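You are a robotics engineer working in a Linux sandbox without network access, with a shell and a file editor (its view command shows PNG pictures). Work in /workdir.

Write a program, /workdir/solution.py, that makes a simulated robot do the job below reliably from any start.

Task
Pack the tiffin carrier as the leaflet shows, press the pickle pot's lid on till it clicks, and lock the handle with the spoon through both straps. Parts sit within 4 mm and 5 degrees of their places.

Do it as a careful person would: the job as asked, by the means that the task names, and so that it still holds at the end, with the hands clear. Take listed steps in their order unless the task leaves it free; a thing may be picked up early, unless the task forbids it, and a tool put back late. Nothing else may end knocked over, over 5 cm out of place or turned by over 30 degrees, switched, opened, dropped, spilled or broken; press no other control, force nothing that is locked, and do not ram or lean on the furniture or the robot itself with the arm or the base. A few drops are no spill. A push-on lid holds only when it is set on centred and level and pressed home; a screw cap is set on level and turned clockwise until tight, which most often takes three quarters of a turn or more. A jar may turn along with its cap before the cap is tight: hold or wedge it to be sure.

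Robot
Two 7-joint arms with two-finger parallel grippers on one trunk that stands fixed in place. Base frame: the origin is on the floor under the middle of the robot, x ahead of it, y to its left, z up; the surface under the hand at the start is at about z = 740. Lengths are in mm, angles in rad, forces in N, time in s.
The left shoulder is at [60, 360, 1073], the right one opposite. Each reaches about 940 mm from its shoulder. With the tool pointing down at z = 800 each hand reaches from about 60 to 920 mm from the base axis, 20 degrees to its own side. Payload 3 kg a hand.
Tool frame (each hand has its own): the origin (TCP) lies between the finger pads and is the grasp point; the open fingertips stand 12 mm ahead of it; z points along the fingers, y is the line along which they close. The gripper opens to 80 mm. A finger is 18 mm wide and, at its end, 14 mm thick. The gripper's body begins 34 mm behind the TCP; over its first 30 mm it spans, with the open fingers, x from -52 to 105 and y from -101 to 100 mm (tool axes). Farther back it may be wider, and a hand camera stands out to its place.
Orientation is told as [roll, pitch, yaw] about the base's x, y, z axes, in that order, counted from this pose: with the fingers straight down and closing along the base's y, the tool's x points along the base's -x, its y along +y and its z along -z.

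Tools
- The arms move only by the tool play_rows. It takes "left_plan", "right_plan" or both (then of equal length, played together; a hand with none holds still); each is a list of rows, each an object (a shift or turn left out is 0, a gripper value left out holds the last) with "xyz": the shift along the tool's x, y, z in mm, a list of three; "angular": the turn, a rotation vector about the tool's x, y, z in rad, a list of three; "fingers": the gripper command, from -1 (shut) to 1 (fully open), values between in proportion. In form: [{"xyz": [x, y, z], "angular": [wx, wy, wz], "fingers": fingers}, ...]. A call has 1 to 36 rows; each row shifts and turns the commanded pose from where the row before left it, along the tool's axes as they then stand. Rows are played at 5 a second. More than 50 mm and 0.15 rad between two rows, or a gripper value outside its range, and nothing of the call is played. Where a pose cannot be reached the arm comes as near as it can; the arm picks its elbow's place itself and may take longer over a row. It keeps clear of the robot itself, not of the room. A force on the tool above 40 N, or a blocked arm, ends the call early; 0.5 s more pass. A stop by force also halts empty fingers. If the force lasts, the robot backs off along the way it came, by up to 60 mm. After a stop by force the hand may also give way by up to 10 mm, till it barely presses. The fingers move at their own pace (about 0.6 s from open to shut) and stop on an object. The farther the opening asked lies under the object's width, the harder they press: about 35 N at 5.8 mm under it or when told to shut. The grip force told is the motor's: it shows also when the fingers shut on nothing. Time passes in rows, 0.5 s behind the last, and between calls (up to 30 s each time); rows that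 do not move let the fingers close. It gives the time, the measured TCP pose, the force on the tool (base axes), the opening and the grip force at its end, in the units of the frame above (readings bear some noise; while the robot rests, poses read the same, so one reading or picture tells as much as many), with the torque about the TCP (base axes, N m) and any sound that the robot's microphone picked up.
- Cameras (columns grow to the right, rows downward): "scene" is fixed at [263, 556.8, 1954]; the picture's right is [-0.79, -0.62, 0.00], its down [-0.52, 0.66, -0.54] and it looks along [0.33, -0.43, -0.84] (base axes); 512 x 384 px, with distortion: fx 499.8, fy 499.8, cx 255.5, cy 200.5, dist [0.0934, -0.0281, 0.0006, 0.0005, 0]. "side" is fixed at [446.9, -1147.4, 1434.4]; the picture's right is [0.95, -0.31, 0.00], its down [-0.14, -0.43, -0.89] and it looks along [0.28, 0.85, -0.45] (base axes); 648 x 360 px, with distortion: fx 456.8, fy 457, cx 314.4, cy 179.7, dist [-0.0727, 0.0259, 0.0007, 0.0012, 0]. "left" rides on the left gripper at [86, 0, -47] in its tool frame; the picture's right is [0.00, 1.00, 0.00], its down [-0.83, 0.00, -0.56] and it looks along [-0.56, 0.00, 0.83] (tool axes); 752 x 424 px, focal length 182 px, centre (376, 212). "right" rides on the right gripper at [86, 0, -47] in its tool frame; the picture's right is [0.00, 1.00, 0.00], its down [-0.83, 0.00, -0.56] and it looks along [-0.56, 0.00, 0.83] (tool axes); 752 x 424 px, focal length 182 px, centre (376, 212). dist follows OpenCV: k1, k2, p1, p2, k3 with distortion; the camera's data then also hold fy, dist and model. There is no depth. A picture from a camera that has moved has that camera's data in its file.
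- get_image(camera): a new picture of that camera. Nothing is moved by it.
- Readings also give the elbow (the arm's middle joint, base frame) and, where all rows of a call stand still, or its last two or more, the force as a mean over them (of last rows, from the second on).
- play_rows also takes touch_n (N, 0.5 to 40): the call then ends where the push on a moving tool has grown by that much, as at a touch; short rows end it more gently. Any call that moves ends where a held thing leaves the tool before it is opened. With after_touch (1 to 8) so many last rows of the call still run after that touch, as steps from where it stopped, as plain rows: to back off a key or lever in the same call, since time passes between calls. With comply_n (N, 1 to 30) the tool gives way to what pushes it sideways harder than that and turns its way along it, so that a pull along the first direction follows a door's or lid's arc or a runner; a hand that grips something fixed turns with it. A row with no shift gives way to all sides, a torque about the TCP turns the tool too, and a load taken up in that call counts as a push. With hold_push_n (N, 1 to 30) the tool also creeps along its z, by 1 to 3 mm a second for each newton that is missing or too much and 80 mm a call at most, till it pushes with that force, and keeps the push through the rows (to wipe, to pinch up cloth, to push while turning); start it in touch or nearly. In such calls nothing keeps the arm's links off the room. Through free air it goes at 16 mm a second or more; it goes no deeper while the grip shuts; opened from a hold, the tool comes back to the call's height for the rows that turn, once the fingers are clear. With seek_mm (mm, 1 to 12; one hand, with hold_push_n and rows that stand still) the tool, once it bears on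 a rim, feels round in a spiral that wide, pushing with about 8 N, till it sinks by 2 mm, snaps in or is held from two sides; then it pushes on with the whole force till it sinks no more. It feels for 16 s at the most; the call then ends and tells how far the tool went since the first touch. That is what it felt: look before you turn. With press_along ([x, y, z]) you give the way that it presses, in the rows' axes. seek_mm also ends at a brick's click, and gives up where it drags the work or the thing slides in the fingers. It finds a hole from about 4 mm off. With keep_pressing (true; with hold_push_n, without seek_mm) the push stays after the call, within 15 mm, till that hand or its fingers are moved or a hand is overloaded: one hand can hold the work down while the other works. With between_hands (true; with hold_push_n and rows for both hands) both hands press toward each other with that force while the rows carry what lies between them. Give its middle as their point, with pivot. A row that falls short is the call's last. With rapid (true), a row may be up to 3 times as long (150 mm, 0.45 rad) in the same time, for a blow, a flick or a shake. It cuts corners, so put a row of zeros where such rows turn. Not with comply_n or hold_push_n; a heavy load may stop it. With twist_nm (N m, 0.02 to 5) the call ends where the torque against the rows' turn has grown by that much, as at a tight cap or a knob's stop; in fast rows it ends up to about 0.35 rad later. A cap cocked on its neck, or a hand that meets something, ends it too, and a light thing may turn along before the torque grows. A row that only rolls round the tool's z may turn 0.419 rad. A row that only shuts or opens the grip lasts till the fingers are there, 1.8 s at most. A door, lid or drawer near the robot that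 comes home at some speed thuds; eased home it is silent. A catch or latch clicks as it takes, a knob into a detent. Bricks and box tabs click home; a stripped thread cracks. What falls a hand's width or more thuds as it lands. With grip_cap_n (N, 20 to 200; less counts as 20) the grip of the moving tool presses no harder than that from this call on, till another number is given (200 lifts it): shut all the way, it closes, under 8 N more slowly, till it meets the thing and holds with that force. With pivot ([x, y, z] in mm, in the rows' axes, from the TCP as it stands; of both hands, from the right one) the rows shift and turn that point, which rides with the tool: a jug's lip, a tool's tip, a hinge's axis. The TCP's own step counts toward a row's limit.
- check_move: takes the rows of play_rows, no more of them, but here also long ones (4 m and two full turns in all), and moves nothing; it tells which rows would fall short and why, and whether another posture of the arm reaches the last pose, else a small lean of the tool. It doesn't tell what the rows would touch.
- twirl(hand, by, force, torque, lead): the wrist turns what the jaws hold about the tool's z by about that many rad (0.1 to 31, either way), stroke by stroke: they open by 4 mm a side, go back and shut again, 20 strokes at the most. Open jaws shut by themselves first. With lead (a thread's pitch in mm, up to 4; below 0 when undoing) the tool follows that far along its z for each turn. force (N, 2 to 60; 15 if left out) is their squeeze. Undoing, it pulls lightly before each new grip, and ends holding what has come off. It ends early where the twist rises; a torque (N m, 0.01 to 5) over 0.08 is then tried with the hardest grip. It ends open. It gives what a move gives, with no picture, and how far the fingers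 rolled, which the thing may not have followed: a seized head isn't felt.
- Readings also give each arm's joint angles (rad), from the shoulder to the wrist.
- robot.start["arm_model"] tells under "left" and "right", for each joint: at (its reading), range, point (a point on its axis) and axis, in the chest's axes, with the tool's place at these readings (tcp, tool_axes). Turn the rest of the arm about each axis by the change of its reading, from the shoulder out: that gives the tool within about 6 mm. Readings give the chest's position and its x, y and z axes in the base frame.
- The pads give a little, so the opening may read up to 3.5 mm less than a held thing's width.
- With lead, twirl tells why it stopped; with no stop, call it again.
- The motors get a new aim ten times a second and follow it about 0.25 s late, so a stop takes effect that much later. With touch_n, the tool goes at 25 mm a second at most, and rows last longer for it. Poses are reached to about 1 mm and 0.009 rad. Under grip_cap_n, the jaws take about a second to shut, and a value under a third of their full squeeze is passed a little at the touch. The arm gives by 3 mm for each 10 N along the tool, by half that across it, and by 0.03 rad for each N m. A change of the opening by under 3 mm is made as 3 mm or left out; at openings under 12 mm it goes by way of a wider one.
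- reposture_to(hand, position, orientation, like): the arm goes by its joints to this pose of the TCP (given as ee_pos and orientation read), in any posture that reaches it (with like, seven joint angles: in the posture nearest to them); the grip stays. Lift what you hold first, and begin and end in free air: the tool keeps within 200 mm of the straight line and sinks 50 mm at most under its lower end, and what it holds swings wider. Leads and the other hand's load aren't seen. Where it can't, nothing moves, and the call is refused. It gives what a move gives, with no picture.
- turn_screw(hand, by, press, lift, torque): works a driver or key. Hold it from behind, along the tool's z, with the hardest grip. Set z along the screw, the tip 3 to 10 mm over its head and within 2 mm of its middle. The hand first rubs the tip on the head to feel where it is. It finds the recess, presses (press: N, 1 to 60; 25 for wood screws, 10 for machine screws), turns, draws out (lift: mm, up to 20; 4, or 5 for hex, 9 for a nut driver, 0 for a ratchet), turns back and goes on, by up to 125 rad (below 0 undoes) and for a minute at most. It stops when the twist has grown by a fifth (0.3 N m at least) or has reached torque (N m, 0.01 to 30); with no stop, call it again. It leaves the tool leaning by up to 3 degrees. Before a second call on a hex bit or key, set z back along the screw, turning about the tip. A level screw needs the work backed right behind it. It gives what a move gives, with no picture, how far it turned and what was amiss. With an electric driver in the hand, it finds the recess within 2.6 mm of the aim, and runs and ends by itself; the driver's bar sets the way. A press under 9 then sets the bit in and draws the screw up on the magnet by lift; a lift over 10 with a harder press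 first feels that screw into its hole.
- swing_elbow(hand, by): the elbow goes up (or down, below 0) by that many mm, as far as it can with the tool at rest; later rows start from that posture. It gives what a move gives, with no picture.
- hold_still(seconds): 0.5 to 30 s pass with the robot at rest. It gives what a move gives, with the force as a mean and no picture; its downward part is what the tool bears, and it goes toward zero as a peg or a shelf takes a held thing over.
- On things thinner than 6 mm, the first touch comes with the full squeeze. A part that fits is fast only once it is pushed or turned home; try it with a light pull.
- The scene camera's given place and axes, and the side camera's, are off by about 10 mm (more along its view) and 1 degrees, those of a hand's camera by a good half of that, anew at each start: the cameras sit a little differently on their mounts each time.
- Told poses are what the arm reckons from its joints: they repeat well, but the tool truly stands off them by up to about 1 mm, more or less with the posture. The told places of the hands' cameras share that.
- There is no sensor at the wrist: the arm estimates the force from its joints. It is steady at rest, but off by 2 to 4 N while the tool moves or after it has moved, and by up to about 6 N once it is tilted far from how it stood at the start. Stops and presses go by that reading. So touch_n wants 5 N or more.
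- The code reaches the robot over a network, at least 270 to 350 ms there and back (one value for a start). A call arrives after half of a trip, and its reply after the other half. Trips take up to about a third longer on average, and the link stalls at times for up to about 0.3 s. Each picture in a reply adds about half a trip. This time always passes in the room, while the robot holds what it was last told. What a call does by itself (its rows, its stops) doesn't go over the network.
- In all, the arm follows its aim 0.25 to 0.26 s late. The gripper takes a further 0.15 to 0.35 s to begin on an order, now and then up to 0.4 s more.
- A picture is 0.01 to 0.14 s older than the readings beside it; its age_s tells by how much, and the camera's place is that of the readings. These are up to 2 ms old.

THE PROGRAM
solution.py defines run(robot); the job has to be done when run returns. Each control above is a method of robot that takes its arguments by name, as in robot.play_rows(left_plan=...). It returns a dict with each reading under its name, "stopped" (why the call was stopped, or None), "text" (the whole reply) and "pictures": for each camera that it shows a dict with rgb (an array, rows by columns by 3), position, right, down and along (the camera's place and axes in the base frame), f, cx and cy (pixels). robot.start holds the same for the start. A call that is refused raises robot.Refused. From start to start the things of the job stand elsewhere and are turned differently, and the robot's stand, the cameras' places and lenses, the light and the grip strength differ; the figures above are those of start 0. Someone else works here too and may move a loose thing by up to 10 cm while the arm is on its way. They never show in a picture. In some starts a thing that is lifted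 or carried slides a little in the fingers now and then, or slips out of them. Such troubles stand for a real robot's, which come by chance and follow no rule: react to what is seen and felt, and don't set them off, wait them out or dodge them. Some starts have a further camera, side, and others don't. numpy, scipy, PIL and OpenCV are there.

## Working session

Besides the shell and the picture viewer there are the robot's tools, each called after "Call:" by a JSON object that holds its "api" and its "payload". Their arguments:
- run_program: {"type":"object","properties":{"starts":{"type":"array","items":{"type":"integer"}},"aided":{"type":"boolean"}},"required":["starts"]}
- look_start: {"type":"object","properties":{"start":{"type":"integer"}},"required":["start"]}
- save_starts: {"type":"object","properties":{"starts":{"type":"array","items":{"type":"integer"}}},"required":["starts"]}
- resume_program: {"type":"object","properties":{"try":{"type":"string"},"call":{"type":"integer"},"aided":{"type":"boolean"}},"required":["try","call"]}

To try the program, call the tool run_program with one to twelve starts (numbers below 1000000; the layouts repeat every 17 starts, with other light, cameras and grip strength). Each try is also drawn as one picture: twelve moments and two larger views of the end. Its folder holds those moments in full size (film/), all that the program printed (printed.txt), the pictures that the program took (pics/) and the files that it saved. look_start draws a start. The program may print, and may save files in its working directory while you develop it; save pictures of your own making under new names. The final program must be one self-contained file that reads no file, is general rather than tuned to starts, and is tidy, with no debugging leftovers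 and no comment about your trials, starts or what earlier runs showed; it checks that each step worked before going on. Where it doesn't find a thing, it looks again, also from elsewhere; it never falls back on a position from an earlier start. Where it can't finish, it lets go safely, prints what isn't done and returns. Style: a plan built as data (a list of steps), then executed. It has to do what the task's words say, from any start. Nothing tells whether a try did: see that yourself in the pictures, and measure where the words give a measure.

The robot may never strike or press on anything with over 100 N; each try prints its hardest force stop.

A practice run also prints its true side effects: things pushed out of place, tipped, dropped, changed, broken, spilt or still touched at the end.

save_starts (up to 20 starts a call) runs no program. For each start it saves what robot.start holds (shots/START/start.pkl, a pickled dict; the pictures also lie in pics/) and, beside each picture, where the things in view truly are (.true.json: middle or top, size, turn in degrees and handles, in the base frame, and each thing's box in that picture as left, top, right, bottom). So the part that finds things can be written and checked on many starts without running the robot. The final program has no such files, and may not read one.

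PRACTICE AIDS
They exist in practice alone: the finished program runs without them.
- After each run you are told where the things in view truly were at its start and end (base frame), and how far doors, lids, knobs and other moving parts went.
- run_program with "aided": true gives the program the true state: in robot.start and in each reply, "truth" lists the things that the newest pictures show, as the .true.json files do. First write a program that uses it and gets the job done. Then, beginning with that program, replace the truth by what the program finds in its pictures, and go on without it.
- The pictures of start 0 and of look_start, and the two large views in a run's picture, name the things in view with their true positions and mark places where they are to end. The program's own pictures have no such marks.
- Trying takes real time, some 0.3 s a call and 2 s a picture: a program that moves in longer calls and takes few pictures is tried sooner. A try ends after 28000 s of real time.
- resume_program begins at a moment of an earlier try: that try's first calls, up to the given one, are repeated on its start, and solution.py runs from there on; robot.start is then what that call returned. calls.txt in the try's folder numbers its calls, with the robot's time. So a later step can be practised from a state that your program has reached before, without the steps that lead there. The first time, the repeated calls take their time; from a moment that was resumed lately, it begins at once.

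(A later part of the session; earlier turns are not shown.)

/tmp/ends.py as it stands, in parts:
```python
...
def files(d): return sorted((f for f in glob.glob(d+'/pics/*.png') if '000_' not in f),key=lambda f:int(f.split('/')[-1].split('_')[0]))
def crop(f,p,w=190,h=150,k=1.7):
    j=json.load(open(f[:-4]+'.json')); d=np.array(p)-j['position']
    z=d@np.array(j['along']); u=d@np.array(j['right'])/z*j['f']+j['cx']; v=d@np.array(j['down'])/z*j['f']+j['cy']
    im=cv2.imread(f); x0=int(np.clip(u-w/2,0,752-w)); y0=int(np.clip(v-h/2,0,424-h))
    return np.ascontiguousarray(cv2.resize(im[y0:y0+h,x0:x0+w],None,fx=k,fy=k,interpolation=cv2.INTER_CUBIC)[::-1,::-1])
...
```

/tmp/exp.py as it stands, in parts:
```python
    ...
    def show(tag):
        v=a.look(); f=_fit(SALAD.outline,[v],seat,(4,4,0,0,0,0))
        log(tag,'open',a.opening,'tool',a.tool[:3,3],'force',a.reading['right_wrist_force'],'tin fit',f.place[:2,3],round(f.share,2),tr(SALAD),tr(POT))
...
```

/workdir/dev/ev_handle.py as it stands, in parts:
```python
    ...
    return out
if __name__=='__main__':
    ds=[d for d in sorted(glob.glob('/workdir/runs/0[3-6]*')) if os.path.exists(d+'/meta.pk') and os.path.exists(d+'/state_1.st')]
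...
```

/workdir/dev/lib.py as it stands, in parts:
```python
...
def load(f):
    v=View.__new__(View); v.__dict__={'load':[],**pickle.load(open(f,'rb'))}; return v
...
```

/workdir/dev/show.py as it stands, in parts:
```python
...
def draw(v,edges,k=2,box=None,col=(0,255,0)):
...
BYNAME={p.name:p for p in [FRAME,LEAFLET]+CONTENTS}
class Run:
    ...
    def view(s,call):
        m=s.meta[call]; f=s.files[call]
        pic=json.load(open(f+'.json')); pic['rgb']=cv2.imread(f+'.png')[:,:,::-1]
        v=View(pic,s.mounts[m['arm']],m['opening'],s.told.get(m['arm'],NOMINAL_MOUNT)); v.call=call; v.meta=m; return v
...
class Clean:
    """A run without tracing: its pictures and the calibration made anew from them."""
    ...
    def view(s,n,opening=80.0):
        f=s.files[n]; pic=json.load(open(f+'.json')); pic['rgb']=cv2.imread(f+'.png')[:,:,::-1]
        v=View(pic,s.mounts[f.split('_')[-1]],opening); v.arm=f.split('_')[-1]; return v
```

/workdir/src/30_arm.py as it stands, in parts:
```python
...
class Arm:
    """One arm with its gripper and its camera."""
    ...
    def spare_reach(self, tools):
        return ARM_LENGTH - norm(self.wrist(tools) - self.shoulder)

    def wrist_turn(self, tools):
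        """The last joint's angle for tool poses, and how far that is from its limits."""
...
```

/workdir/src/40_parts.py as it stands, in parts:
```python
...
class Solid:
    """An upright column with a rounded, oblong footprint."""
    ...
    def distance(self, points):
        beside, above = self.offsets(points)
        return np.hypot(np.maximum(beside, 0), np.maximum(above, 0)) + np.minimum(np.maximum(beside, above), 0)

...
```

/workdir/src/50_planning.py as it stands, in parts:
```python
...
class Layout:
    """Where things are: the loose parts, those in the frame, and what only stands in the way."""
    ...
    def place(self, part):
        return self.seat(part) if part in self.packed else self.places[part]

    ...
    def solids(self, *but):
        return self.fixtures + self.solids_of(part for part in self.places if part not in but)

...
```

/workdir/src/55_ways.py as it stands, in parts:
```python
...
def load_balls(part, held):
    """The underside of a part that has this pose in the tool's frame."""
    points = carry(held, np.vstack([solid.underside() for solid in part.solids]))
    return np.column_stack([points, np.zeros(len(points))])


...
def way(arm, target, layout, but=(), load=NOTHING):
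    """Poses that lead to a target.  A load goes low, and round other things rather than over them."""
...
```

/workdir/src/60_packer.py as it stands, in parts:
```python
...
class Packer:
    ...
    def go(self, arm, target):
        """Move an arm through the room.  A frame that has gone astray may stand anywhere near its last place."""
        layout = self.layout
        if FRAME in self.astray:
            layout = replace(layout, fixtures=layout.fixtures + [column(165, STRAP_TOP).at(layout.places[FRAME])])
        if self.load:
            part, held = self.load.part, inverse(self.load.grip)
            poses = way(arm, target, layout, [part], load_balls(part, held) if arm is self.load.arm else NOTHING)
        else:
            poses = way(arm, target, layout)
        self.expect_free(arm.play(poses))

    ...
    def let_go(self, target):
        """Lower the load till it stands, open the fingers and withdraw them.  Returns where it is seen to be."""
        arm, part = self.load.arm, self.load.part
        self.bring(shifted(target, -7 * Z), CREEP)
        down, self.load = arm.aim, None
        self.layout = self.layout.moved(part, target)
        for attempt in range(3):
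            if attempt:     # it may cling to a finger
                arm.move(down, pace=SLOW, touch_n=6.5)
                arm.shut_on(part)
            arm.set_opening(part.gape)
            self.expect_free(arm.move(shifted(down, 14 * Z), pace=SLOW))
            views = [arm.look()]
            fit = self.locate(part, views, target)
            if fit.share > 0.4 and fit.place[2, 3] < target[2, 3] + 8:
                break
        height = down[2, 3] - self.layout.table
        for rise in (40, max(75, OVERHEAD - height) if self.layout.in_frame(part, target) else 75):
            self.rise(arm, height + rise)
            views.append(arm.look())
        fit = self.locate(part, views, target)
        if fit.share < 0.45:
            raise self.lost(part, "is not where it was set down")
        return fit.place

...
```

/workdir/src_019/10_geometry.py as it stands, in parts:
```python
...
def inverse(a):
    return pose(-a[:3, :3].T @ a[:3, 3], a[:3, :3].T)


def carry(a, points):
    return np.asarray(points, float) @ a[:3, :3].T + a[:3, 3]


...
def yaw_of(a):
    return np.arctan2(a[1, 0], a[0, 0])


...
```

Call:
{"api": "run_program", "payload": {"starts": [700000,700001,700002,700003,700004,700005,700006,700007,700008,700009,700010,700011]}}

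```text
start 700000: the program ran to its end; ended at 807 s after 504 calls; force stops 0; side effects: none; picture: runs/068_start700000/film.png
truly, at the start (base frame, mm): tiffin frame middle [809.0, 120.0, 837.0], turned -46.0 degrees; chicken rice tin middle [626.0, 280.0, 766.0], turned 94.0 degrees; curry tin middle [907.0, -106.0, 766.0], turned -104.0 degrees; salad tin middle [952.0, 286.0, 766.0], turned -91.0 degrees; pickle pot middle [776.0, 446.0, 754.0], turned 22.0 degrees; tiffin lid middle [670.0, -316.0, 754.0], turned 147.0 degrees; tiffin handle middle [815.0, -334.0, 765.0], turned -65.0 degrees; tiffin spoon middle [669.0, -93.0, 759.0], turned -93.0 degrees; pickle pot lid middle [679.0, 439.0, 746.0], turned -140.0 degrees; spoon rest middle [669.0, -93.0, 749.0], turned -93.0 degrees
truly, at the end (base frame, mm): tiffin frame middle [649.0, 85.0, 837.0], turned -111.0 degrees; chicken rice tin middle [649.0, 86.0, 770.0], turned -12.0 degrees; curry tin middle [649.0, 85.0, 816.0], turned -109.0 degrees; salad tin middle [649.0, 86.0, 862.0], turned -12.0 degrees; pickle pot middle [649.0, 85.0, 860.0], turned -14.0 degrees; tiffin lid middle [650.0, 86.0, 896.0], turned 176.0 degrees; tiffin handle middle [649.0, 85.0, 935.0], turned 69.0 degrees; tiffin spoon middle [645.0, 73.0, 915.0], turned -111.0 degrees; pickle pot lid middle [649.0, 85.0, 872.0], turned 138.0 degrees
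Trying to set the curry tin on the rice tin: a move ended early (stopped in row 4 (right hand): the held thing left the tool; the commanded pose is now the measured one).
Trying to set the pickle pot in the salad tin: a move ended early (stopped in row 17 (left hand): the held thing left the tool; the commanded pose is now the measured one).
The tiffin carrier is packed and locked.

start 700001: the program ran to its end; ended at 745 s after 455 calls; force stops 0; side effects: none; picture: runs/068_start700001/film.png
truly, at the start (base frame, mm): tiffin frame middle [749.0, 50.0, 837.0], turned 66.0 degrees; chicken rice tin middle [634.0, 248.0, 766.0], turned 124.0 degrees; curry tin middle [797.0, -173.0, 766.0], turned 77.0 degrees; salad tin middle [829.0, 277.0, 766.0], turned -107.0 degrees; pickle pot middle [602.0, 460.0, 754.0], turned 25.0 degrees; tiffin lid middle [629.0, -179.0, 754.0], turned -63.0 degrees; tiffin handle middle [728.0, -387.0, 765.0], turned 34.0 degrees; tiffin spoon middle [586.0, 28.0, 759.0], turned -119.0 degrees; pickle pot lid middle [801.0, 435.0, 746.0], turned 59.0 degrees; spoon rest middle [586.0, 28.0, 749.0], turned -119.0 degrees
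truly, at the end (base frame, mm): tiffin frame middle [749.0, 50.0, 837.0], turned 66.0 degrees; chicken rice tin middle [750.0, 49.0, 770.0], turned 31.0 degrees; curry tin middle [749.0, 50.0, 816.0], turned 112.0 degrees; salad tin middle [750.0, 50.0, 862.0], turned 179.0 degrees; pickle pot middle [750.0, 50.0, 860.0], turned -68.0 degrees; tiffin lid middle [750.0, 49.0, 896.0], turned -37.0 degrees; tiffin handle middle [749.0, 51.0, 935.0], turned 66.0 degrees; tiffin spoon middle [745.0, 39.0, 915.0], turned -114.0 degrees; pickle pot lid middle [750.0, 50.0, 872.0], turned 1.0 degrees
Trying to set the pickle pot in the salad tin: a move ended early (stopped in row 7 (left hand): the held thing left the tool; the commanded pose is now the measured one).
Trying to lay the pot's lid on the pot: a move ended early (stopped in row 19 (left hand): the held thing left the tool; the commanded pose is now the measured one).
The tiffin carrier is packed and locked.

start 700002: the program ran to its end; ended at 712 s after 453 calls; force stops 0; side effects: none; picture: runs/068_start700002/film.png
truly, at the start (base frame, mm): tiffin frame middle [756.0, 14.0, 837.0], turned 147.0 degrees; chicken rice tin middle [676.0, 271.0, 766.0], turned 82.0 degrees; curry tin middle [807.0, -190.0, 766.0], turned 98.0 degrees; salad tin middle [838.0, 246.0, 766.0], turned -13.0 degrees; pickle pot middle [695.0, 158.0, 754.0], turned -98.0 degrees; tiffin lid middle [639.0, -206.0, 754.0], turned 158.0 degrees; tiffin handle middle [679.0, -446.0, 765.0], turned 130.0 degrees; tiffin spoon middle [599.0, 66.0, 759.0], turned -70.0 degrees; pickle pot lid middle [819.0, 363.0, 746.0], turned 119.0 degrees; spoon rest middle [599.0, 66.0, 749.0], turned -70.0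 degrees
truly, at the end (base frame, mm): tiffin frame middle [783.0, 77.0, 837.0], turned 89.0 degrees; chicken rice tin middle [784.0, 76.0, 770.0], turned 2.0 degrees; curry tin middle [784.0, 75.0, 816.0], turned 167.0 degrees; salad tin middle [785.0, 76.0, 862.0], turned -44.0 degrees; pickle pot middle [785.0, 77.0, 860.0], turned -139.0 degrees; tiffin lid middle [784.0, 76.0, 896.0], turned -32.0 degrees; tiffin handle middle [783.0, 78.0, 935.0], turned -91.0 degrees; tiffin spoon middle [784.0, 65.0, 915.0], turned -92.0 degrees; pickle pot lid middle [785.0, 77.0, 872.0], turned 68.0 degrees
Trying to lay the tiffin lid on the salad tin: the tiffin lid is not where it was.
The tiffin carrier is packed and locked.

start 700003: the program ran to its end; ended at 695 s after 425 calls; force stops 0; side effects: none; picture: runs/068_start700003/film.png
truly, at the start (base frame, mm): tiffin frame middle [819.0, 104.0, 837.0], turned 45.0 degrees; chicken rice tin middle [639.0, 364.0, 766.0], turned 105.0 degrees; curry tin middle [750.0, -137.0, 766.0], turned 176.0 degrees; salad tin middle [806.0, 282.0, 766.0], turned -103.0 degrees; pickle pot middle [741.0, 516.0, 754.0], turned -30.0 degrees; tiffin lid middle [595.0, -100.0, 754.0], turned 118.0 degrees; tiffin handle middle [812.0, -325.0, 765.0], turned 60.0 degrees; tiffin spoon middle [559.0, 169.0, 759.0], turned -85.0 degrees; pickle pot lid middle [676.0, 205.0, 746.0], turned -98.0 degrees; spoon rest middle [559.0, 169.0, 749.0], turned -85.0 degrees
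truly, at the end (base frame, mm): tiffin frame middle [736.0, 95.0, 837.0], turned 70.0 degrees; chicken rice tin middle [736.0, 95.0, 770.0], turned 4.0 degrees; curry tin middle [736.0, 95.0, 816.0], turned -133.0 degrees; salad tin middle [736.0, 94.0, 862.0], turned -163.0 degrees; pickle pot middle [736.0, 94.0, 860.0], turned -110.0 degrees; tiffin lid middle [736.0, 94.0, 896.0], turned 88.0 degrees; tiffin handle middle [736.0, 96.0, 935.0], turned 69.0 degrees; tiffin spoon middle [731.0, 82.0, 915.0], turned -110.0 degrees; pickle pot lid middle [736.0, 94.0, 872.0], turned -147.0 degrees
Trying to stand the frame where both hands reach it: the frame is not where it was.
Trying to set the curry tin on the rice tin: a move ended early (stopped in row 5 (right hand): the held thing left the tool; the commanded pose is now the measured one).
The tiffin carrier is packed and locked.

start 700004: the program ran to its end; ended at 661 s after 426 calls; force stops 0; side effects: none; picture: runs/068_start700004/film.png
truly, at the start (base frame, mm): tiffin frame middle [787.0, 135.0, 837.0], turned 98.0 degrees; chicken rice tin middle [631.0, 234.0, 766.0], turned -170.0 degrees; curry tin middle [830.0, -79.0, 766.0], turned -32.0 degrees; salad tin middle [916.0, 312.0, 766.0], turned -8.0 degrees; pickle pot middle [825.0, 441.0, 754.0], turned -177.0 degrees; tiffin lid middle [654.0, -221.0, 754.0], turned 119.0 degrees; tiffin handle middle [760.0, -416.0, 765.0], turned 136.0 degrees; tiffin spoon middle [585.0, 27.0, 759.0], turned -110.0 degrees; pickle pot lid middle [580.0, 385.0, 746.0], turned 40.0 degrees; spoon rest middle [585.0, 27.0, 749.0], turned -110.0 degrees
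truly, at the end (base frame, mm): tiffin frame middle [702.0, 100.0, 837.0], turned 70.0 degrees; chicken rice tin middle [702.0, 98.0, 770.0], turned 99.0 degrees; curry tin middle [702.0, 100.0, 816.0], turned -63.0 degrees; salad tin middle [703.0, 100.0, 862.0], turned -139.0 degrees; pickle pot middle [703.0, 100.0, 860.0], turned 103.0 degrees; tiffin lid middle [703.0, 100.0, 896.0], turned -25.0 degrees; tiffin handle middle [702.0, 100.0, 935.0], turned -111.0 degrees; tiffin spoon middle [698.0, 89.0, 915.0], turned -110.0 degrees; pickle pot lid middle [703.0, 100.0, 872.0], turned -31.0 degrees
Trying to set the salad tin on the curry tin: the salad tin is not where it was.
Trying to set the salad tin on the curry tin: a move ended early (fell short).
Trying to lay the tiffin lid on the salad tin: a move ended early (stopped in row 6 (right hand): the held thing left the tool; the commanded pose is now the measured one).
The tiffin carrier is packed and locked.

start 700005: the program ran to its end; ended at 702 s after 454 calls; force stops 0; side effects: none; picture: runs/068_start700005/film.png
truly, at the start (base frame, mm): tiffin frame middle [764.0, -53.0, 837.0], turned -90.0 degrees; chicken rice tin middle [609.0, 244.0, 766.0], turned -124.0 degrees; curry tin middle [813.0, -251.0, 766.0], turned -47.0 degrees; salad tin middle [826.0, 257.0, 766.0], turned 142.0 degrees; pickle pot middle [557.0, 31.0, 754.0], turned -70.0 degrees; tiffin lid middle [607.0, -173.0, 754.0], turned -103.0 degrees; tiffin handle middle [652.0, -474.0, 765.0], turned 177.0 degrees; tiffin spoon middle [635.0, 37.0, 759.0], turned -99.0 degrees; pickle pot lid middle [759.0, 123.0, 746.0], turned 161.0 degrees; spoon rest middle [635.0, 37.0, 749.0],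 turned -99.0 degrees
truly, at the end (base frame, mm): tiffin frame middle [777.0, -5.0, 837.0], turned -109.0 degrees; chicken rice tin middle [776.0, -5.0, 770.0], turned 146.0 degrees; curry tin middle [776.0, -6.0, 816.0], turned 17.0 degrees; salad tin middle [776.0, -5.0, 862.0], turned 62.0 degrees; pickle pot middle [777.0, -6.0, 860.0], turned -72.0 degrees; tiffin lid middle [777.0, -5.0, 896.0], turned -69.0 degrees; tiffin handle middle [777.0, -5.0, 935.0], turned -110.0 degrees; tiffin spoon middle [773.0, -17.0, 915.0], turned -110.0 degrees; pickle pot lid middle [777.0, -6.0, 872.0], turned 122.0 degrees
Trying to slip the handle over both straps: the handle hangs askew in the fingers.
Trying to slip the handle over both straps: the handle has slid in the fingers.
The tiffin carrier is packed and locked.

start 700006: the program ran to its end; ended at 585 s after 382 calls; force stops 0; side effects: none; picture: runs/068_start700006/film.png
truly, at the start (base frame, mm): tiffin frame middle [821.0, 43.0, 837.0], turned 77.0 degrees; chicken rice tin middle [640.0, 180.0, 766.0], turned 146.0 degrees; curry tin middle [826.0, -179.0, 766.0], turned 94.0 degrees; salad tin middle [812.0, 226.0, 766.0], turned 110.0 degrees; pickle pot middle [782.0, 368.0, 754.0], turned -38.0 degrees; tiffin lid middle [656.0, -232.0, 754.0], turned 160.0 degrees; tiffin handle middle [709.0, -449.0, 765.0], turned 90.0 degrees; tiffin spoon middle [587.0, -40.0, 759.0], turned -108.0 degrees; pickle pot lid middle [626.0, 357.0, 746.0], turned -163.0 degrees; spoon rest middle [587.0, -40.0, 749.0], turned -108.0 degrees
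truly, at the end (base frame, mm): tiffin frame middle [728.0, 71.0, 837.0], turned 70.0 degrees; chicken rice tin middle [727.0, 70.0, 770.0], turned 57.0 degrees; curry tin middle [727.0, 70.0, 816.0], turned 124.0 degrees; salad tin middle [728.0, 70.0, 862.0], turned 70.0 degrees; pickle pot middle [728.0, 71.0, 860.0], turned -108.0 degrees; tiffin lid middle [728.0, 71.0, 896.0], turned 0.0 degrees; tiffin handle middle [728.0, 70.0, 935.0], turned 70.0 degrees; tiffin spoon middle [723.0, 59.0, 915.0], turned -110.0 degrees; pickle pot lid middle [728.0, 71.0, 872.0], turned 126.0 degrees
The tiffin carrier is packed and locked.

start 700007: the program ran to its end; ended at 637 s after 417 calls; force stops 0; side effects: none; picture: runs/068_start700007/film.png
truly, at the start (base frame, mm): tiffin frame middle [821.0, 177.0, 837.0], turned -79.0 degrees; chicken rice tin middle [641.0, 311.0, 766.0], turned -82.0 degrees; curry tin middle [793.0, 0.0, 766.0], turned -52.0 degrees; salad tin middle [812.0, 340.0, 766.0], turned 67.0 degrees; pickle pot middle [604.0, 440.0, 754.0], turned 58.0 degrees; tiffin lid middle [620.0, -98.0, 754.0], turned -94.0 degrees; tiffin handle middle [763.0, -252.0, 765.0], turned -110.0 degrees; tiffin spoon middle [628.0, 125.0, 759.0], turned -87.0 degrees; pickle pot lid middle [650.0, 546.0, 746.0], turned -90.0 degrees; spoon rest middle [628.0, 125.0, 749.0], turned -87.0 degrees
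truly, at the end (base frame, mm): tiffin frame middle [723.0, 202.0, 837.0], turned -111.0 degrees; chicken rice tin middle [724.0, 202.0, 770.0], turned 167.0 degrees; curry tin middle [724.0, 202.0, 816.0], turned 118.0 degrees; salad tin middle [724.0, 202.0, 862.0], turned -43.0 degrees; pickle pot middle [725.0, 201.0, 860.0], turned 78.0 degrees; tiffin lid middle [724.0, 202.0, 896.0], turned -24.0 degrees; tiffin handle middle [724.0, 203.0, 935.0], turned 70.0 degrees; tiffin spoon middle [719.0, 190.0, 915.0], turned -111.0 degrees; pickle pot lid middle [725.0, 201.0, 872.0], turned -80.0 degrees
The tiffin carrier is packed and locked.

start 700008: the program ran to its end; ended at 672 s after 411 calls; force stops 0; side effects: none; picture: runs/068_start700008/film.png
truly, at the start (base frame, mm): tiffin frame middle [725.0, 10.0, 837.0], turned -107.0 degrees; chicken rice tin middle [670.0, 251.0, 766.0], turned 92.0 degrees; curry tin middle [812.0, -325.0, 766.0], turned -49.0 degrees; salad tin middle [832.0, 256.0, 766.0], turned 94.0 degrees; pickle pot middle [580.0, 403.0, 754.0], turned -144.0 degrees; tiffin lid middle [598.0, -190.0, 754.0], turned -91.0 degrees; tiffin handle middle [621.0, -304.0, 765.0], turned -11.0 degrees; tiffin spoon middle [582.0, 4.0, 759.0], turned -92.0 degrees; pickle pot lid middle [839.0, 378.0, 746.0], turned 11.0 degrees; spoon rest middle [582.0, 4.0, 749.0], turned -92.0 degrees
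truly, at the end (base frame, mm): tiffin frame middle [686.0, 72.0, 837.0], turned -110.0 degrees; chicken rice tin middle [687.0, 71.0, 770.0], turned 3.0 degrees; curry tin middle [686.0, 72.0, 816.0], turned 9.0 degrees; salad tin middle [687.0, 73.0, 862.0], turned -7.0 degrees; pickle pot middle [687.0, 72.0, 860.0], turned 146.0 degrees; tiffin lid middle [687.0, 73.0, 896.0], turned -111.0 degrees; tiffin handle middle [687.0, 73.0, 935.0], turned 70.0 degrees; tiffin spoon middle [682.0, 60.0, 915.0], turned -110.0 degrees; pickle pot lid middle [687.0, 72.0, 872.0], turned 71.0 degrees
Trying to stand the frame where both hands reach it: the frame is not where it was set down.
The tiffin carrier is packed and locked.

start 700009: the program ran to its end; ended at 728 s after 441 calls; force stops 0; side effects: none; picture: runs/068_start700009/film.png
truly, at the start (base frame, mm): tiffin frame middle [831.0, -1.0, 837.0], turned -177.0 degrees; chicken rice tin middle [651.0, 153.0, 766.0], turned -88.0 degrees; curry tin middle [831.0, -208.0, 766.0], turned 103.0 degrees; salad tin middle [846.0, 207.0, 766.0], turned 78.0 degrees; pickle pot middle [745.0, 353.0, 754.0], turned 118.0 degrees; tiffin lid middle [661.0, -288.0, 754.0], turned -31.0 degrees; tiffin handle middle [830.0, -376.0, 765.0], turned 74.0 degrees; tiffin spoon middle [653.0, -28.0, 759.0], turned -75.0 degrees; pickle pot lid middle [656.0, 379.0, 746.0], turned -33.0 degrees; spoon rest middle [653.0, -28.0, 749.0], turned -75.0 degrees
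truly, at the end (base frame, mm): tiffin frame middle [734.0, 41.0, 837.0], turned -111.0 degrees; chicken rice tin middle [733.0, 41.0, 770.0], turned -90.0 degrees; curry tin middle [734.0, 41.0, 816.0], turned 122.0 degrees; salad tin middle [733.0, 42.0, 862.0], turned 38.0 degrees; pickle pot middle [733.0, 42.0, 860.0], turned 48.0 degrees; tiffin lid middle [735.0, 41.0, 896.0], turned 168.0 degrees; tiffin handle middle [734.0, 41.0, 935.0], turned 70.0 degrees; tiffin spoon middle [730.0, 29.0, 915.0], turned -111.0 degrees; pickle pot lid middle [733.0, 42.0, 872.0], turned -104.0 degrees
Trying to set the rice tin in the frame: the frame is not where it was.
The tiffin carrier is packed and locked.

start 700010: the program ran to its end; ended at 627 s after 397 calls; force stops 0; side effects: none; picture: runs/068_start700010/film.png
truly, at the start (base frame, mm): tiffin frame middle [814.0, 30.0, 837.0], turned 44.0 degrees; chicken rice tin middle [664.0, 269.0, 766.0], turned -92.0 degrees; curry tin middle [808.0, -133.0, 766.0], turned 179.0 degrees; salad tin middle [825.0, 257.0, 766.0], turned -179.0 degrees; pickle pot middle [683.0, 490.0, 754.0], turned -124.0 degrees; tiffin lid middle [612.0, -159.0, 754.0], turned -90.0 degrees; tiffin handle middle [720.0, -372.0, 765.0], turned -80.0 degrees; tiffin spoon middle [605.0, 94.0, 759.0], turned -110.0 degrees; pickle pot lid middle [589.0, 429.0, 746.0], turned -44.0 degrees; spoon rest middle [605.0, 94.0, 749.0], turned -110.0 degrees
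truly, at the end (base frame, mm): tiffin frame middle [725.0, 85.0, 837.0], turned 70.0 degrees; chicken rice tin middle [725.0, 85.0, 770.0], turned 168.0 degrees; curry tin middle [725.0, 86.0, 816.0], turned -151.0 degrees; salad tin middle [724.0, 85.0, 862.0], turned 131.0 degrees; pickle pot middle [725.0, 85.0, 860.0], turned 155.0 degrees; tiffin lid middle [725.0, 85.0, 896.0], turned -120.0 degrees; tiffin handle middle [725.0, 84.0, 935.0], turned 70.0 degrees; tiffin spoon middle [720.0, 74.0, 915.0], turned -110.0 degrees; pickle pot lid middle [725.0, 85.0, 872.0], turned -125.0 degrees
Trying to set the rice tin in the frame: the rice tin is not where it was.
The tiffin carrier is packed and locked.

start 700011: the program ran to its end; ended at 623 s after 408 calls; force stops 0; side effects: none; picture: runs/068_start700011/film.png
truly, at the start (base frame, mm): tiffin frame middle [802.0, -85.0, 837.0], turned -75.0 degrees; chicken rice tin middle [676.0, 281.0, 766.0], turned -172.0 degrees; curry tin middle [804.0, -370.0, 766.0], turned -65.0 degrees; salad tin middle [737.0, 71.0, 766.0], turned 177.0 degrees; pickle pot middle [791.0, 230.0, 754.0], turned 23.0 degrees; tiffin lid middle [627.0, -173.0, 754.0], turned -108.0 degrees; tiffin handle middle [619.0, -311.0, 765.0], turned 11.0 degrees; tiffin spoon middle [596.0, 22.0, 759.0], turned -101.0 degrees; pickle pot lid middle [630.0, 420.0, 746.0], turned -74.0 degrees; spoon rest middle [596.0, 22.0, 749.0], turned -101.0 degrees
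truly, at the end (base frame, mm): tiffin frame middle [756.0, -87.0, 837.0], turned -89.0 degrees; chicken rice tin middle [756.0, -87.0, 770.0], turned 100.0 degrees; curry tin middle [756.0, -87.0, 816.0], turned 26.0 degrees; salad tin middle [756.0, -86.0, 862.0], turned 178.0 degrees; pickle pot middle [756.0, -87.0, 860.0], turned 25.0 degrees; tiffin lid middle [756.0, -86.0, 896.0], turned -87.0 degrees; tiffin handle middle [757.0, -87.0, 935.0], turned 90.0 degrees; tiffin spoon middle [756.0, -99.0, 915.0], turned -89.0 degrees; pickle pot lid middle [756.0, -87.0, 872.0], turned -142.0 degrees
The tiffin carrier is packed and locked.
```

```bash
cd /workdir && cmp solution.py dev/clean_068.py && ls runs/068_start700000 runs/068_start700000/film; cat /tmp/ends.py 2>/dev/null
```

```text
runs/068_start700000:
calls.txt
film
film.png
pics
printed.txt
solution.py

runs/068_start700000/film:
00_0s.png
01_30s.png
02_87s.png
03_124s.png
04_160s.png
05_200s.png
06_254s.png
07_316s.png
08_394s.png
09_544s.png
10_671s.png
11_807s.png
import glob,cv2,json,numpy as np,re
def files(d): return sorted((f for f in glob.glob(d+'/pics/*.png') if '000_' not in f),key=lambda f:int(f.split('/')[-1].split('_')[0]))
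def crop(f,p,w=190,h=150,k=1.7):
    j=json.load(open(f[:-4]+'.json')); d=np.array(p)-j['position']
    z=d@np.array(j['along']); u=d@np.array(j['right'])/z*j['f']+j['cx']; v=d@np.array(j['down'])/z*j['f']+j['cy']
    im=cv2.imread(f); x0=int(np.clip(u-w/2,0,752-w)); y0=int(np.clip(v-h/2,0,424-h))
    return np.ascontiguousarray(cv2.resize(im[y0:y0+h,x0:x0+w],None,fx=k,fy=k,interpolation=cv2.INTER_CUBIC)[::-1,::-1])
F=[(668,63),(648,84),(749,50),(783,77),(737,94),(702,99),(777,-16),(727,70),(724,192),(681,58),(733,41),(725,85)]
t=[]
for n,c in enumerate(F):
    fs=files(f'runs/058_start{400000+n}'); im=crop(fs[-2],(*c,915),260,205,1.23); cv2.putText(im,str(400000+n),(3,14),0,.5,(0,255,255),1); t.append(im)
cv2.imwrite('view/ends058.png',np.vstack([np.hstack(t[i:i+4]) for i in (0,4,8)]))
fs=files('runs/058_start400002')
for f in fs: print(f.split('/')[-1],end=' ')
t=[]
for n in (244,252,255,258,260,262,264,277):
    f=f'runs/058_start400002/pics/{n:03d}_left.png'; im=crop(f,(750,49,875),200,150,1.6); cv2.putText(im,str(n),(3,14),0,.5,(0,255,255),1); t.append(im)
cv2.imwrite('view/pot058.png',np.vstack([np.hstack(t[i:i+4]) for i in (0,4)]))
```

View /workdir/runs/068_start700000/film.png

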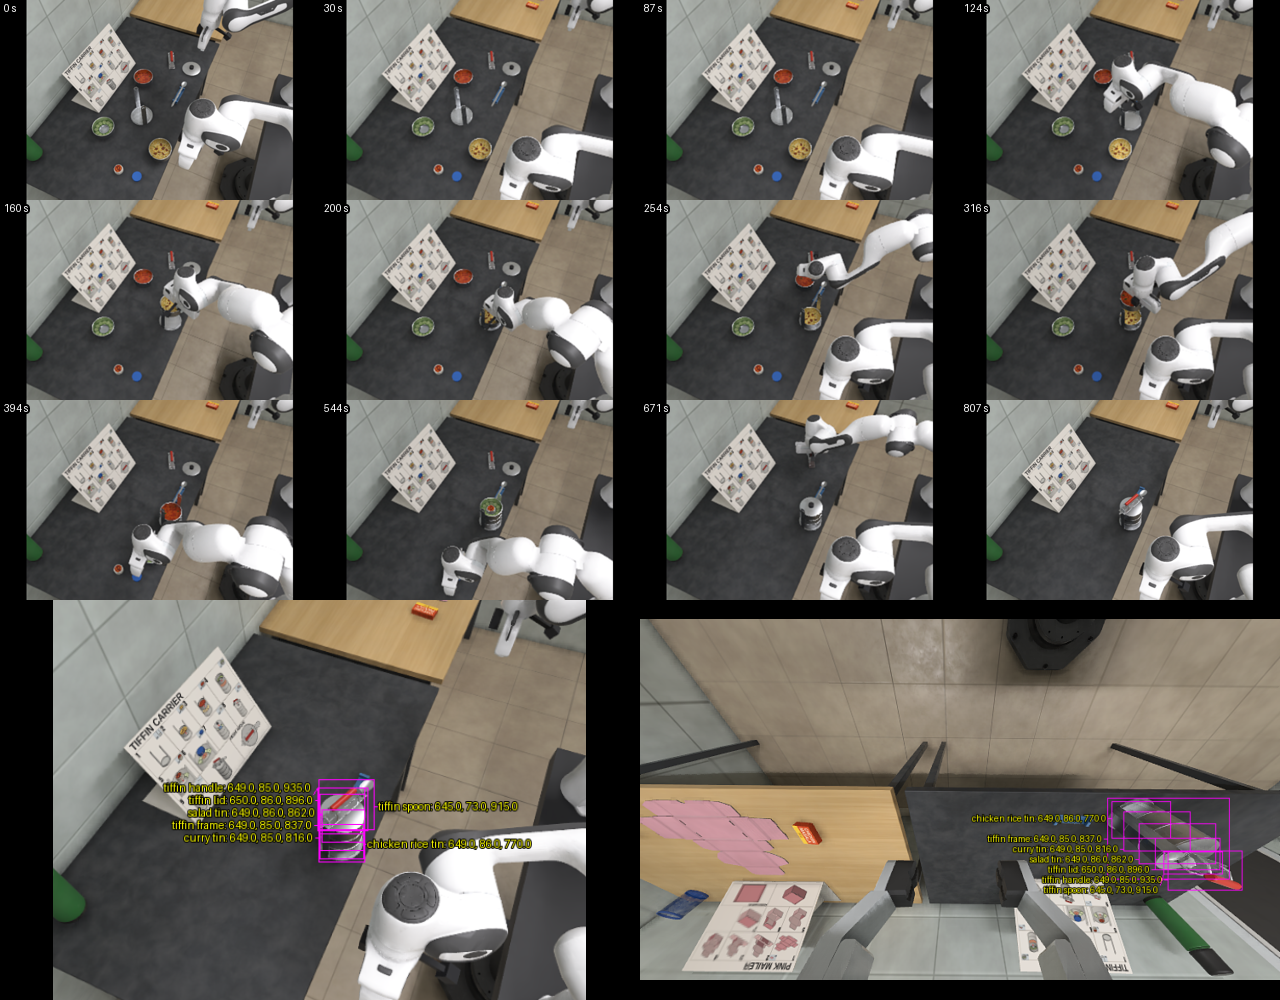

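```bash
cd /workdir && cat > /tmp/ends2.py <<'E'
exec(open('/tmp/ends.py').read().split('F=[')[0])
# frame x,y,yaw; rice, curry, salad, pot, lid, handle x,y; handle yaw; spoon x,y,yaw  (from the run's report)
T=[(649,85,-111, 649,86,649,85,649,86,649,85,650,86,649,85, 69, 645,73,-111),
(749,50,66, 750,49,749,50,750,50,750,50,750,49,749,51, 66, 745,39,-114),
(783,77,89, 784,76,784,75,785,76,785,77,784,76,783,78, -91, 784,65,-92),
(736,95,70, 736,95,736,95,736,94,736,94,736,94,736,96, 69, 731,82,-110),
(702,100,70, 702,98,702,100,703,100,703,100,703,100,702,100, -111, 698,89,-110),
(777,-5,-109, 776,-5,776,-6,776,-5,777,-6,777,-5,777,-5, -110, 773,-17,-110),
(728,71,70, 727,70,727,70,728,70,728,71,728,71,728,70, 70, 723,59,-110),
(723,202,-111, 724,202,724,202,724,202,725,201,724,202,724,203, 70, 719,190,-111),
(686,72,-110, 687,71,686,72,687,73,687,72,687,73,687,73, 70, 682,60,-110),
(734,41,-111, 733,41,734,41,733,42,733,42,735,41,734,41, 70, 730,29,-111),
(725,85,70, 725,85,725,86,724,85,725,85,725,85,725,84, 70, 720,74,-110),
(756,-87,-89, 756,-87,756,-87,756,-86,756,-87,756,-86,757,-87, 90, 756,-99,-89)]
t=[]
for n,r in enumerate(T):
    c=np.array(r[:2]); P=np.reshape(r[3:15],(6,2)); a=np.radians(r[18])
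    w=lambda d:abs((d+90)%180-90)
    print(700000+n,'worst part %.1f mm'%np.hypot(*(P-c).T).max(),'spoon %.1f mm'%np.hypot(*(np.array(r[16:18])-c-12*np.array([np.cos(a),np.sin(a)]))),'turn',w(r[15]-r[2]),w(r[18]-r[2]))
    fs=files(f'runs/068_start{700000+n}'); im=crop(fs[-2],(*c,915),260,205,1.5); cv2.putText(im,str(700000+n),(3,14),0,.5,(0,255,255),1); t.append(im)
cv2.imwrite('view/ends068.png',np.vstack([np.hstack(t[i:i+4]) for i in (0,4,8)]))
E
python3 /tmp/ends2.py
```

```text
700000 worst part 1.4 mm spoon 0.9 mm turn 0 0
700001 worst part 1.4 mm spoon 0.9 mm turn 0 0
700002 worst part 2.2 mm spoon 1.4 mm turn 0 1
700003 worst part 1.0 mm spoon 1.9 mm turn 1 0
700004 worst part 2.0 mm spoon 0.3 mm turn 1 0
700005 worst part 1.4 mm spoon 0.7 mm turn 1 1
700006 worst part 1.4 mm spoon 1.2 mm turn 0 0
700007 worst part 2.2 mm spoon 0.9 mm turn 1 0
700008 worst part 1.4 mm spoon 0.7 mm turn 0 0
700009 worst part 1.4 mm spoon 0.9 mm turn 1 0
700010 worst part 1.0 mm spoon 0.9 mm turn 0 0
700011 worst part 1.0 mm spoon 0.2 mm turn 1 0
```

View /workdir/view/ends068.png

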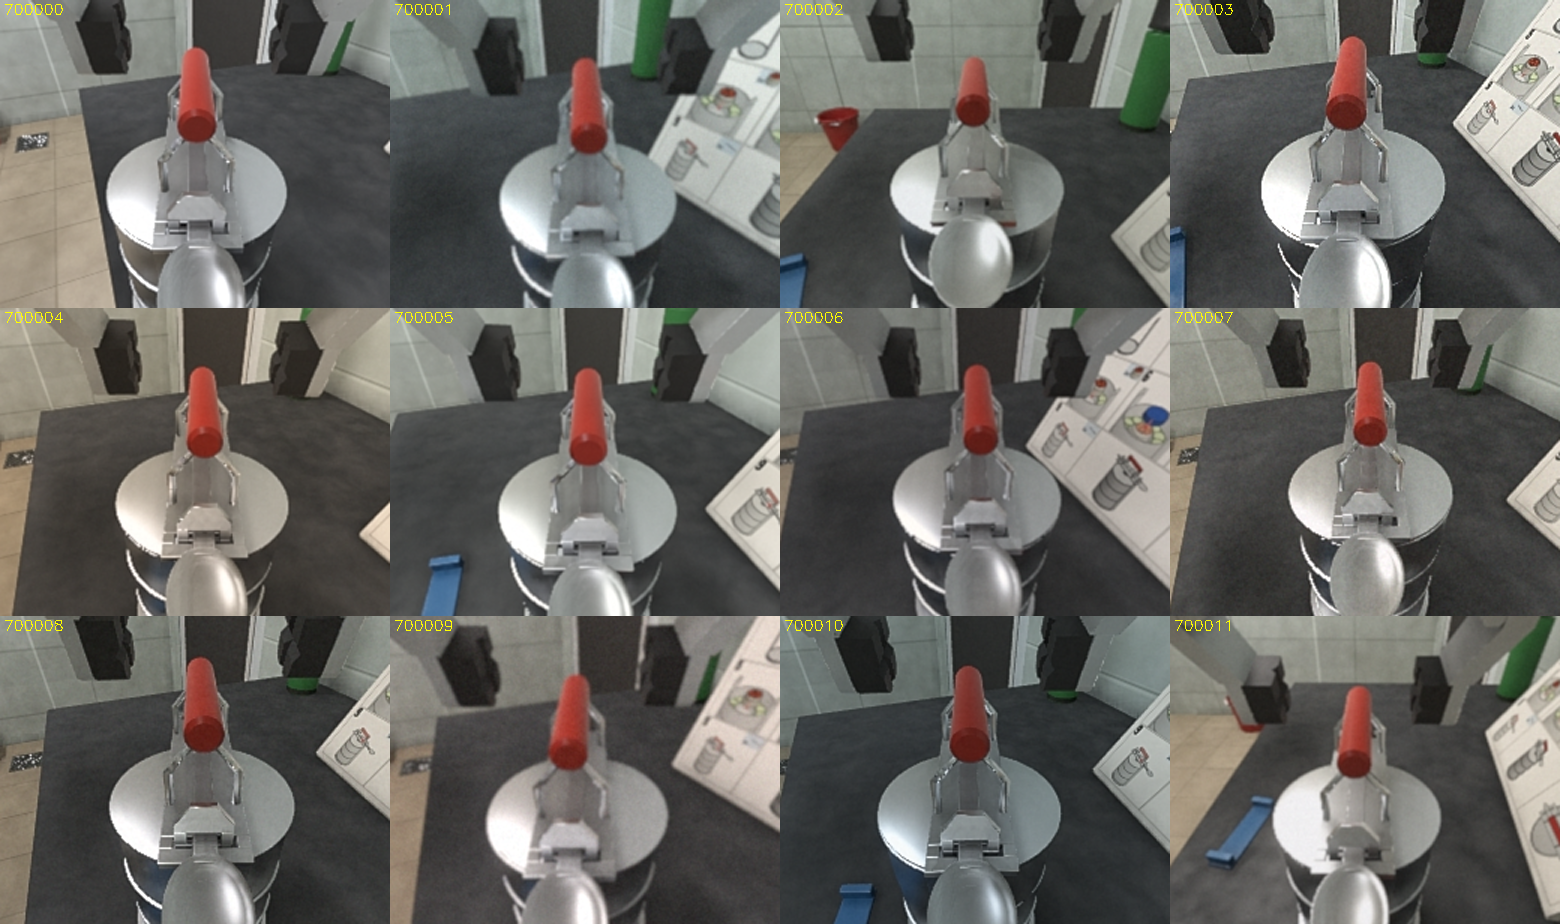

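```bash
cd /workdir && cat src/55_ways.py; for s in 600011 700005 400006 400023; do echo $s $((s%17)); done; grep -l "TROUBLE the handle hangs\|TROUBLE the handle has slid" runs/*/log.txt; grep -l "handle hangs askew\|handle has slid" runs/*/printed.txt
```

```text
# ---------------------------------------------------------------- ways through the room

def load_balls(part, held):
    """The underside of a part that has this pose in the tool's frame."""
    points = carry(held, np.vstack([solid.underside() for solid in part.solids]))
    return np.column_stack([points, np.zeros(len(points))])


def lift_needed(centres, radii, solids, table, margins):
    """For each pose, how far it must rise for its balls to keep its margin."""
    reach = radii + margins[:, None]
    lift = (table + reach - centres[..., 2]).max(1)
    for solid in solids:
        beside, above = solid.offsets(centres)
        need = np.sqrt(np.maximum(reach ** 2 - np.maximum(beside, 0) ** 2, 0)) - above
        lift = np.maximum(lift, np.where(beside < reach, need, 0).max(1))
    return np.maximum(lift, 0)


def travelled(tools):
    """The level length of a way up to each of its poses; a turn counts as well."""
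    steps = norm(np.diff(tools[:, :2, 3], axis=0)) + [70 * gap(a, b)[1] for a, b in zip(tools, tools[1:])]
    return np.r_[0, np.cumsum(steps)]


def over_things(arm, tools, shape, solids, table, slope):
    """A way's poses, each as low as the things below it and the steepest slope allow."""
    ends = tools[[0, -1], 2, 3]
    along = travelled(tools)
    margins = np.clip(5 + 0.3 * np.minimum(along, along[-1] - along), 5, 18)
    apart = np.abs(along[:, None] - along)
    tools = tools.copy()
    tools[:, 2, 3] = ends.min()
    for _ in range(3):
        heights = tools[:, 2, 3] + lift_needed(*arm_balls(arm, tools, shape), solids, table, margins)
        heights = np.maximum(heights, np.maximum(ends[0] - slope * apart[0], ends[1] - slope * apart[-1]))
        if np.abs(heights - tools[:, 2, 3]).max() < 3:
            break
        tools[:, 2, 3] = (heights - slope * np.maximum(apart - 12, 0)).max(1)
        tools = np.array([within_reach(arm, tool, 1.3 * margin) for tool, margin in zip(tools, margins)])
    return tools


def paced(tools, pace):
    """Poses along a finely drawn way, one for each row."""
    steps = np.array([gap(a, b) for a, b in zip(tools, tools[1:])]) / (pace.shift, pace.turn)
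    rows = np.r_[0, np.cumsum(np.maximum(steps.max(1), 1e-6))]
    marks = np.interp(easing(rows[-1]) * rows[-1], rows, np.arange(len(tools)))
    index = np.minimum(marks.astype(int), len(tools) - 2)
    return [between(tools[k], tools[k + 1], mark - k) for k, mark in zip(index, marks)]


def way(arm, target, layout, but=(), load=NOTHING):
    """Poses that lead to a target.  A load goes low, and round other things rather than over them."""
    start, fine = arm.aim, Pace(10, 0.08)
    shape = np.vstack([finger_balls(arm.opening), load])
    routes = [[start] + arm.leg(start, target, fine)]
    if len(load):
        sideways = np.cross(Z, unit((target - start)[:3, 3] * (1, 1, 0)))
        share = np.linspace(0, 1, len(routes[0]))
        for bulge in (-150, -100, -50, 50, 100, 150):
            offsets = bulge * np.minimum(1, 3.5 * np.minimum(share, 1 - share))[:, None] * sideways
            routes.append([shifted(tool, offset) for tool, offset in zip(routes[0], offsets)])
    best, least = None, np.inf
    for route in routes:
        tools = over_things(arm, np.array(route), shape, layout.solids(*but), layout.table, 2.5 if len(load) else 0.8)
        cost = np.sum(np.diff(travelled(tools)) * (1 + (tools[1:, 2, 3] - tools[:, 2, 3].min()) / 20))
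        if route is not routes[0]:
            middle = carry(tools[len(tools) // 2], load[:, :3]).mean(0)
            if layout.depth_on_worktop([middle])[0] < 30:
                continue
        if cost < least:
            best, least = tools, cost
    pace = STEADY if len(load) else BRISK
    poses = arm.leg(start, best[0], pace) if gap(start, best[0])[0] > 1 else []
    poses += paced(best, pace)
    return poses + arm.leg(best[-1], target, pace) if gap(best[-1], target)[0] > 0.1 else poses


600011 13
700005 13
400006 13
400023 13
runs/060_start400013/log.txt
runs/066_start600011/log.txt
runs/060_start400013/printed.txt
runs/066_start600011/printed.txt
runs/068_start700005/printed.txt
```

```bash
cd /workdir && cat > /tmp/v.py <<'E'
exec(open('/workdir/dev/show.py').read())
R=Run('066_start600011')
ims=[draw(R.view(c),[],k=1,box=(126,0,626,424)) for c in (306,308,311)]
K=Clean('068_start700005'); print(list(K.files)[-75:])
cv2.imwrite('/workdir/view/a.png',np.hstack(ims))
E
python3 /tmp/v.py; sed -n 304,310p runs/066_start600011/calls.txt
```

```text
[308, 310, 312, 314, 320, 322, 324, 327, 329, 331, 335, 338, 341, 347, 349, 351, 357, 359, 361, 365, 368, 374, 376, 378, 384, 386, 388, 392, 394, 396, 398, 401, 403, 408, 410, 412, 415, 417, 419, 423, 426, 430, 432, 433, 436, 438, 439, 442, 444, 445, 448, 450, 451, 454, 455, 457, 458, 460, 461, 463, 464, 466, 467, 469, 470, 472, 473, 475, 476, 478, 479, 486, 488, 497, 499]
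304 536.6 s play_rows
305 538.3 s play_rows
306 538.7 s get_image
307 544.9 s play_rows
308 545.2 s get_image
309 547.0 s play_rows
310 553.0 s play_rows
```

```bash
cd /workdir && cat > /tmp/w.py <<'E'
exec(open('/workdir/dev/show.py').read())
import sys
np.set_printoptions(precision=1,suppress=True,linewidth=200)
def replay(run,c0,c1,state):
    R=Run(run); st=pickle.load(open(R.dir+f'/state_{state}.st','rb')); m=R.meta[c0]
    d=[a for a in st['arms'] if a['name']==m['arm']][0]; a=Arm.__new__(Arm); a.__dict__.update(d); a.reading={a.name+'_opening':m['opening']}
    L=st['L']; lay=Layout(L['table'],{BYNAME[n]:P for n,P in m['places'].items()},tuple(BYNAME[n] for n in m['packed']),[Solid(**f) for f in L['fixtures']],L['worktop'])
    a.aim=R.view(c0).tool; part=BYNAME[m['load'][0]]; held=inverse(m['load'][1])
    poses=way(a,R.view(c1).tool,lay,[part],load_balls(part,held))
    return a,lay,part,held,[a.aim]+poses
if __name__=='__main__':
    a,lay,part,held,poses=replay('066_start600011',306,308,9)
    S=lay.solids(part); B=load_balls(part,held)[:,:3]
    for s in S: print(s.place[:3,3],s.half,s.rounding,s.top)
    for P in poses:
        pts=carry(P,B); d=[s.distance(pts).min() for s in S]; H=P@held
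        print(H[:3,3],round(np.degrees(yaw_of(H))),'nearest',int(np.argmin(d)),round(min(d),1),'spare',round(a.spare_reach(P)),'turn',np.round(a.wrist_turn(P),2))
E
python3 /tmp/w.py; sed -n '/===== 9/,/===== 10/p' runs/060_start400013/log.txt | grep "held\|TROUBLE\|TAKE" | cut -c1-180 | head -8
```

```text
[635.   36.1 740. ] (60, 16) 0 18
[1068.  -146.1  740. ] (96, 210) 0 53
[1068.  -146.1  740. ] (77, 210) 0 106
[1068.  -146.1  740. ] (58, 210) 0 159
[1068.  -146.1  740. ] (39, 210) 0 212
[1068.  -146.1  740. ] (20, 210) 0 265
[635.   36.1 760.5] (95, 0) 5 1
[622.6 -40.9 760.5] (7, 0) 15 1
[759.7  -2.  744. ] (0, 0) 57.5 52.0
[759.7  -2.  790. ] (0, 0) 57.5 52.0
[759.7  -2.  836. ] (0, 0) 57.5 52.0
[759.7  -2.  846. ] (0, 0) 22 28
[759.7  -2.  867.5] (0, 0) 24 11
[759.7  -2.  740. ] (0, 0) 62 10
[760.5 -62.6 740. ] (1.5, 12) 0 194.7
[758.8  58.6 740. ] (1.5, 12) 0 194.7
[759.7  -2.  882. ] (0, 0) 57.5 12
[759.7  -2.  882. ] (0, 0) 14 28
[ 652.9 -475.3  754.2] -3 nearest 1 263.7 spare 203 turn [-0.   2.1]
[ 648.2 -463.8  754.2] -1 nearest 1 263.3 spare 210 turn [-0.1  2.1]
[ 641.7 -440.1  758.2] 4 nearest 1 262.5 spare 223 turn [-0.1  2.2]
[ 635.1 -415.8  758.2] 9 nearest 1 265.6 spare 234 turn [-0.1  2.2]
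[ 628.5 -391.5  758.3] 13 nearest 1 267.2 spare 244 turn [-0.2  2.2]
[ 621.8 -367.2  758.3] 18 nearest 14 270.9 spare 253 turn [-0.2  2.3]
[ 615.4 -342.9  758.3] 23 nearest 7 240.6 spare 260 turn [-0.2  2.3]
[ 615.5 -317.9  758.3] 28 nearest 7 210.7 spare 261 turn [-0.3  2.4]
[ 617.6 -292.9  758.3] 32 nearest 7 181.3 spare 258 turn [-0.3  2.4]
[ 619.6 -267.8  758.3] 37 nearest 7 152.3 spare 254 turn [-0.4  2.5]
[ 621.6 -242.7  758.3] 42 nearest 7 123.8 spare 249 turn [-0.4  2.5]
[ 623.6 -217.6  758.3] 47 nearest 7 95.8 spare 243 turn [-0.5  2.5]
[ 625.6 -192.5  758.3] 52 nearest 7 68.5 spare 237 turn [-0.5  2.6]
[ 627.6 -167.4  758.3] 57 nearest 7 42.3 spare 229 turn [-0.6  2.6]
[ 629.3 -147.1  766.5] 61 nearest 7 23.3 spare 223 turn [-0.6  2.7]
[ 631.  -131.6  784.1] 64 nearest 7 25.5 spare 220 turn [-0.7  2.7]
[ 633.9 -124.4  808.1] 66 nearest 9 45.3 spare 217 turn [-0.7  2.8]
[ 637.1 -117.3  832. ] 67 nearest 9 38.8 spare 213 turn [-0.7  2.8]
[ 640.3 -110.2  855.9] 69 nearest 10 32.7 spare 208 turn [-0.7  2.8]
[ 643.6 -103.1  879.8] 70 nearest 10 27.0 spare 202 turn [-0.8  2.8]
[647.6 -94.2 902.2] 72 nearest 16 22.2 spare 194 turn [-0.8  2.9]
[657.3 -72.9 909.8] 76 nearest 16 18.7 spare 177 turn [-0.8  2.8]
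[667.8 -50.1 910.8] 81 nearest 16 18.3 spare 159 turn [-0.9  2.8]
[678.2 -27.2 911.1] 86 nearest 16 17.4 spare 141 turn [-1.   2.7]
[685.9 -10.4 923.1] 89 nearest 16 28.9 spare 126 turn [-1.   2.6]
[691.  -3. 929.] 90 nearest 16 34.8 spare 117 turn [-1.   2.6]
[285 451s] TAKE handle right lean -12.0 cost 11.0 to [676.    8.1 740. ] y0.0 t0.0
[297 470s]    held [ -1.6  -0.3 -11.2] [-0.4  1.1 -0.1] 0.74/111 disp12.8 o15.0 at [ 760.5 -193.   753.4] y-55.1 t0.3 TRUE [760, -193, 766] z741 y125 t0
[297 470s] TROUBLE the handle has slid in the fingers
[300 474s]    held [ 0.1 -0.  -0.2] [ 0.  -0.1  0. ] 0.74/111 disp0.4 o15.0 at [ 758.5 -192.8  754. ] y-55.2 t0.5 TRUE [759, -194, 778] z753 y125 t1
[312 491s] TAKE handle right lean -12.0 cost 11.0 to [676.    8.1 740. ] y0.0 t0.0
[323 504s]    held [-0.6 -0.   0.5] [-0.   0.5 -0.2] 0.95/127 disp1.4 o16.0 at [ 759.7 -192.3  753.8] y-55.1 t0.1 TRUE [760, -193, 779] z754 y125 t0
[325 508s]    held [ 0.1  0.2 -0.1] [ 0.1 -0.1  0.1] 0.90/121 disp0.3 o16.0 at [675.3   8.7 754.3] y-0.3 t0.4 TRUE [676, 8, 779] z754 y180 t0
[335 521s] TAKE handle left lean -12.0 cost 0.6 to [726.4 217.8 910. ] y69.5 t0.0
```

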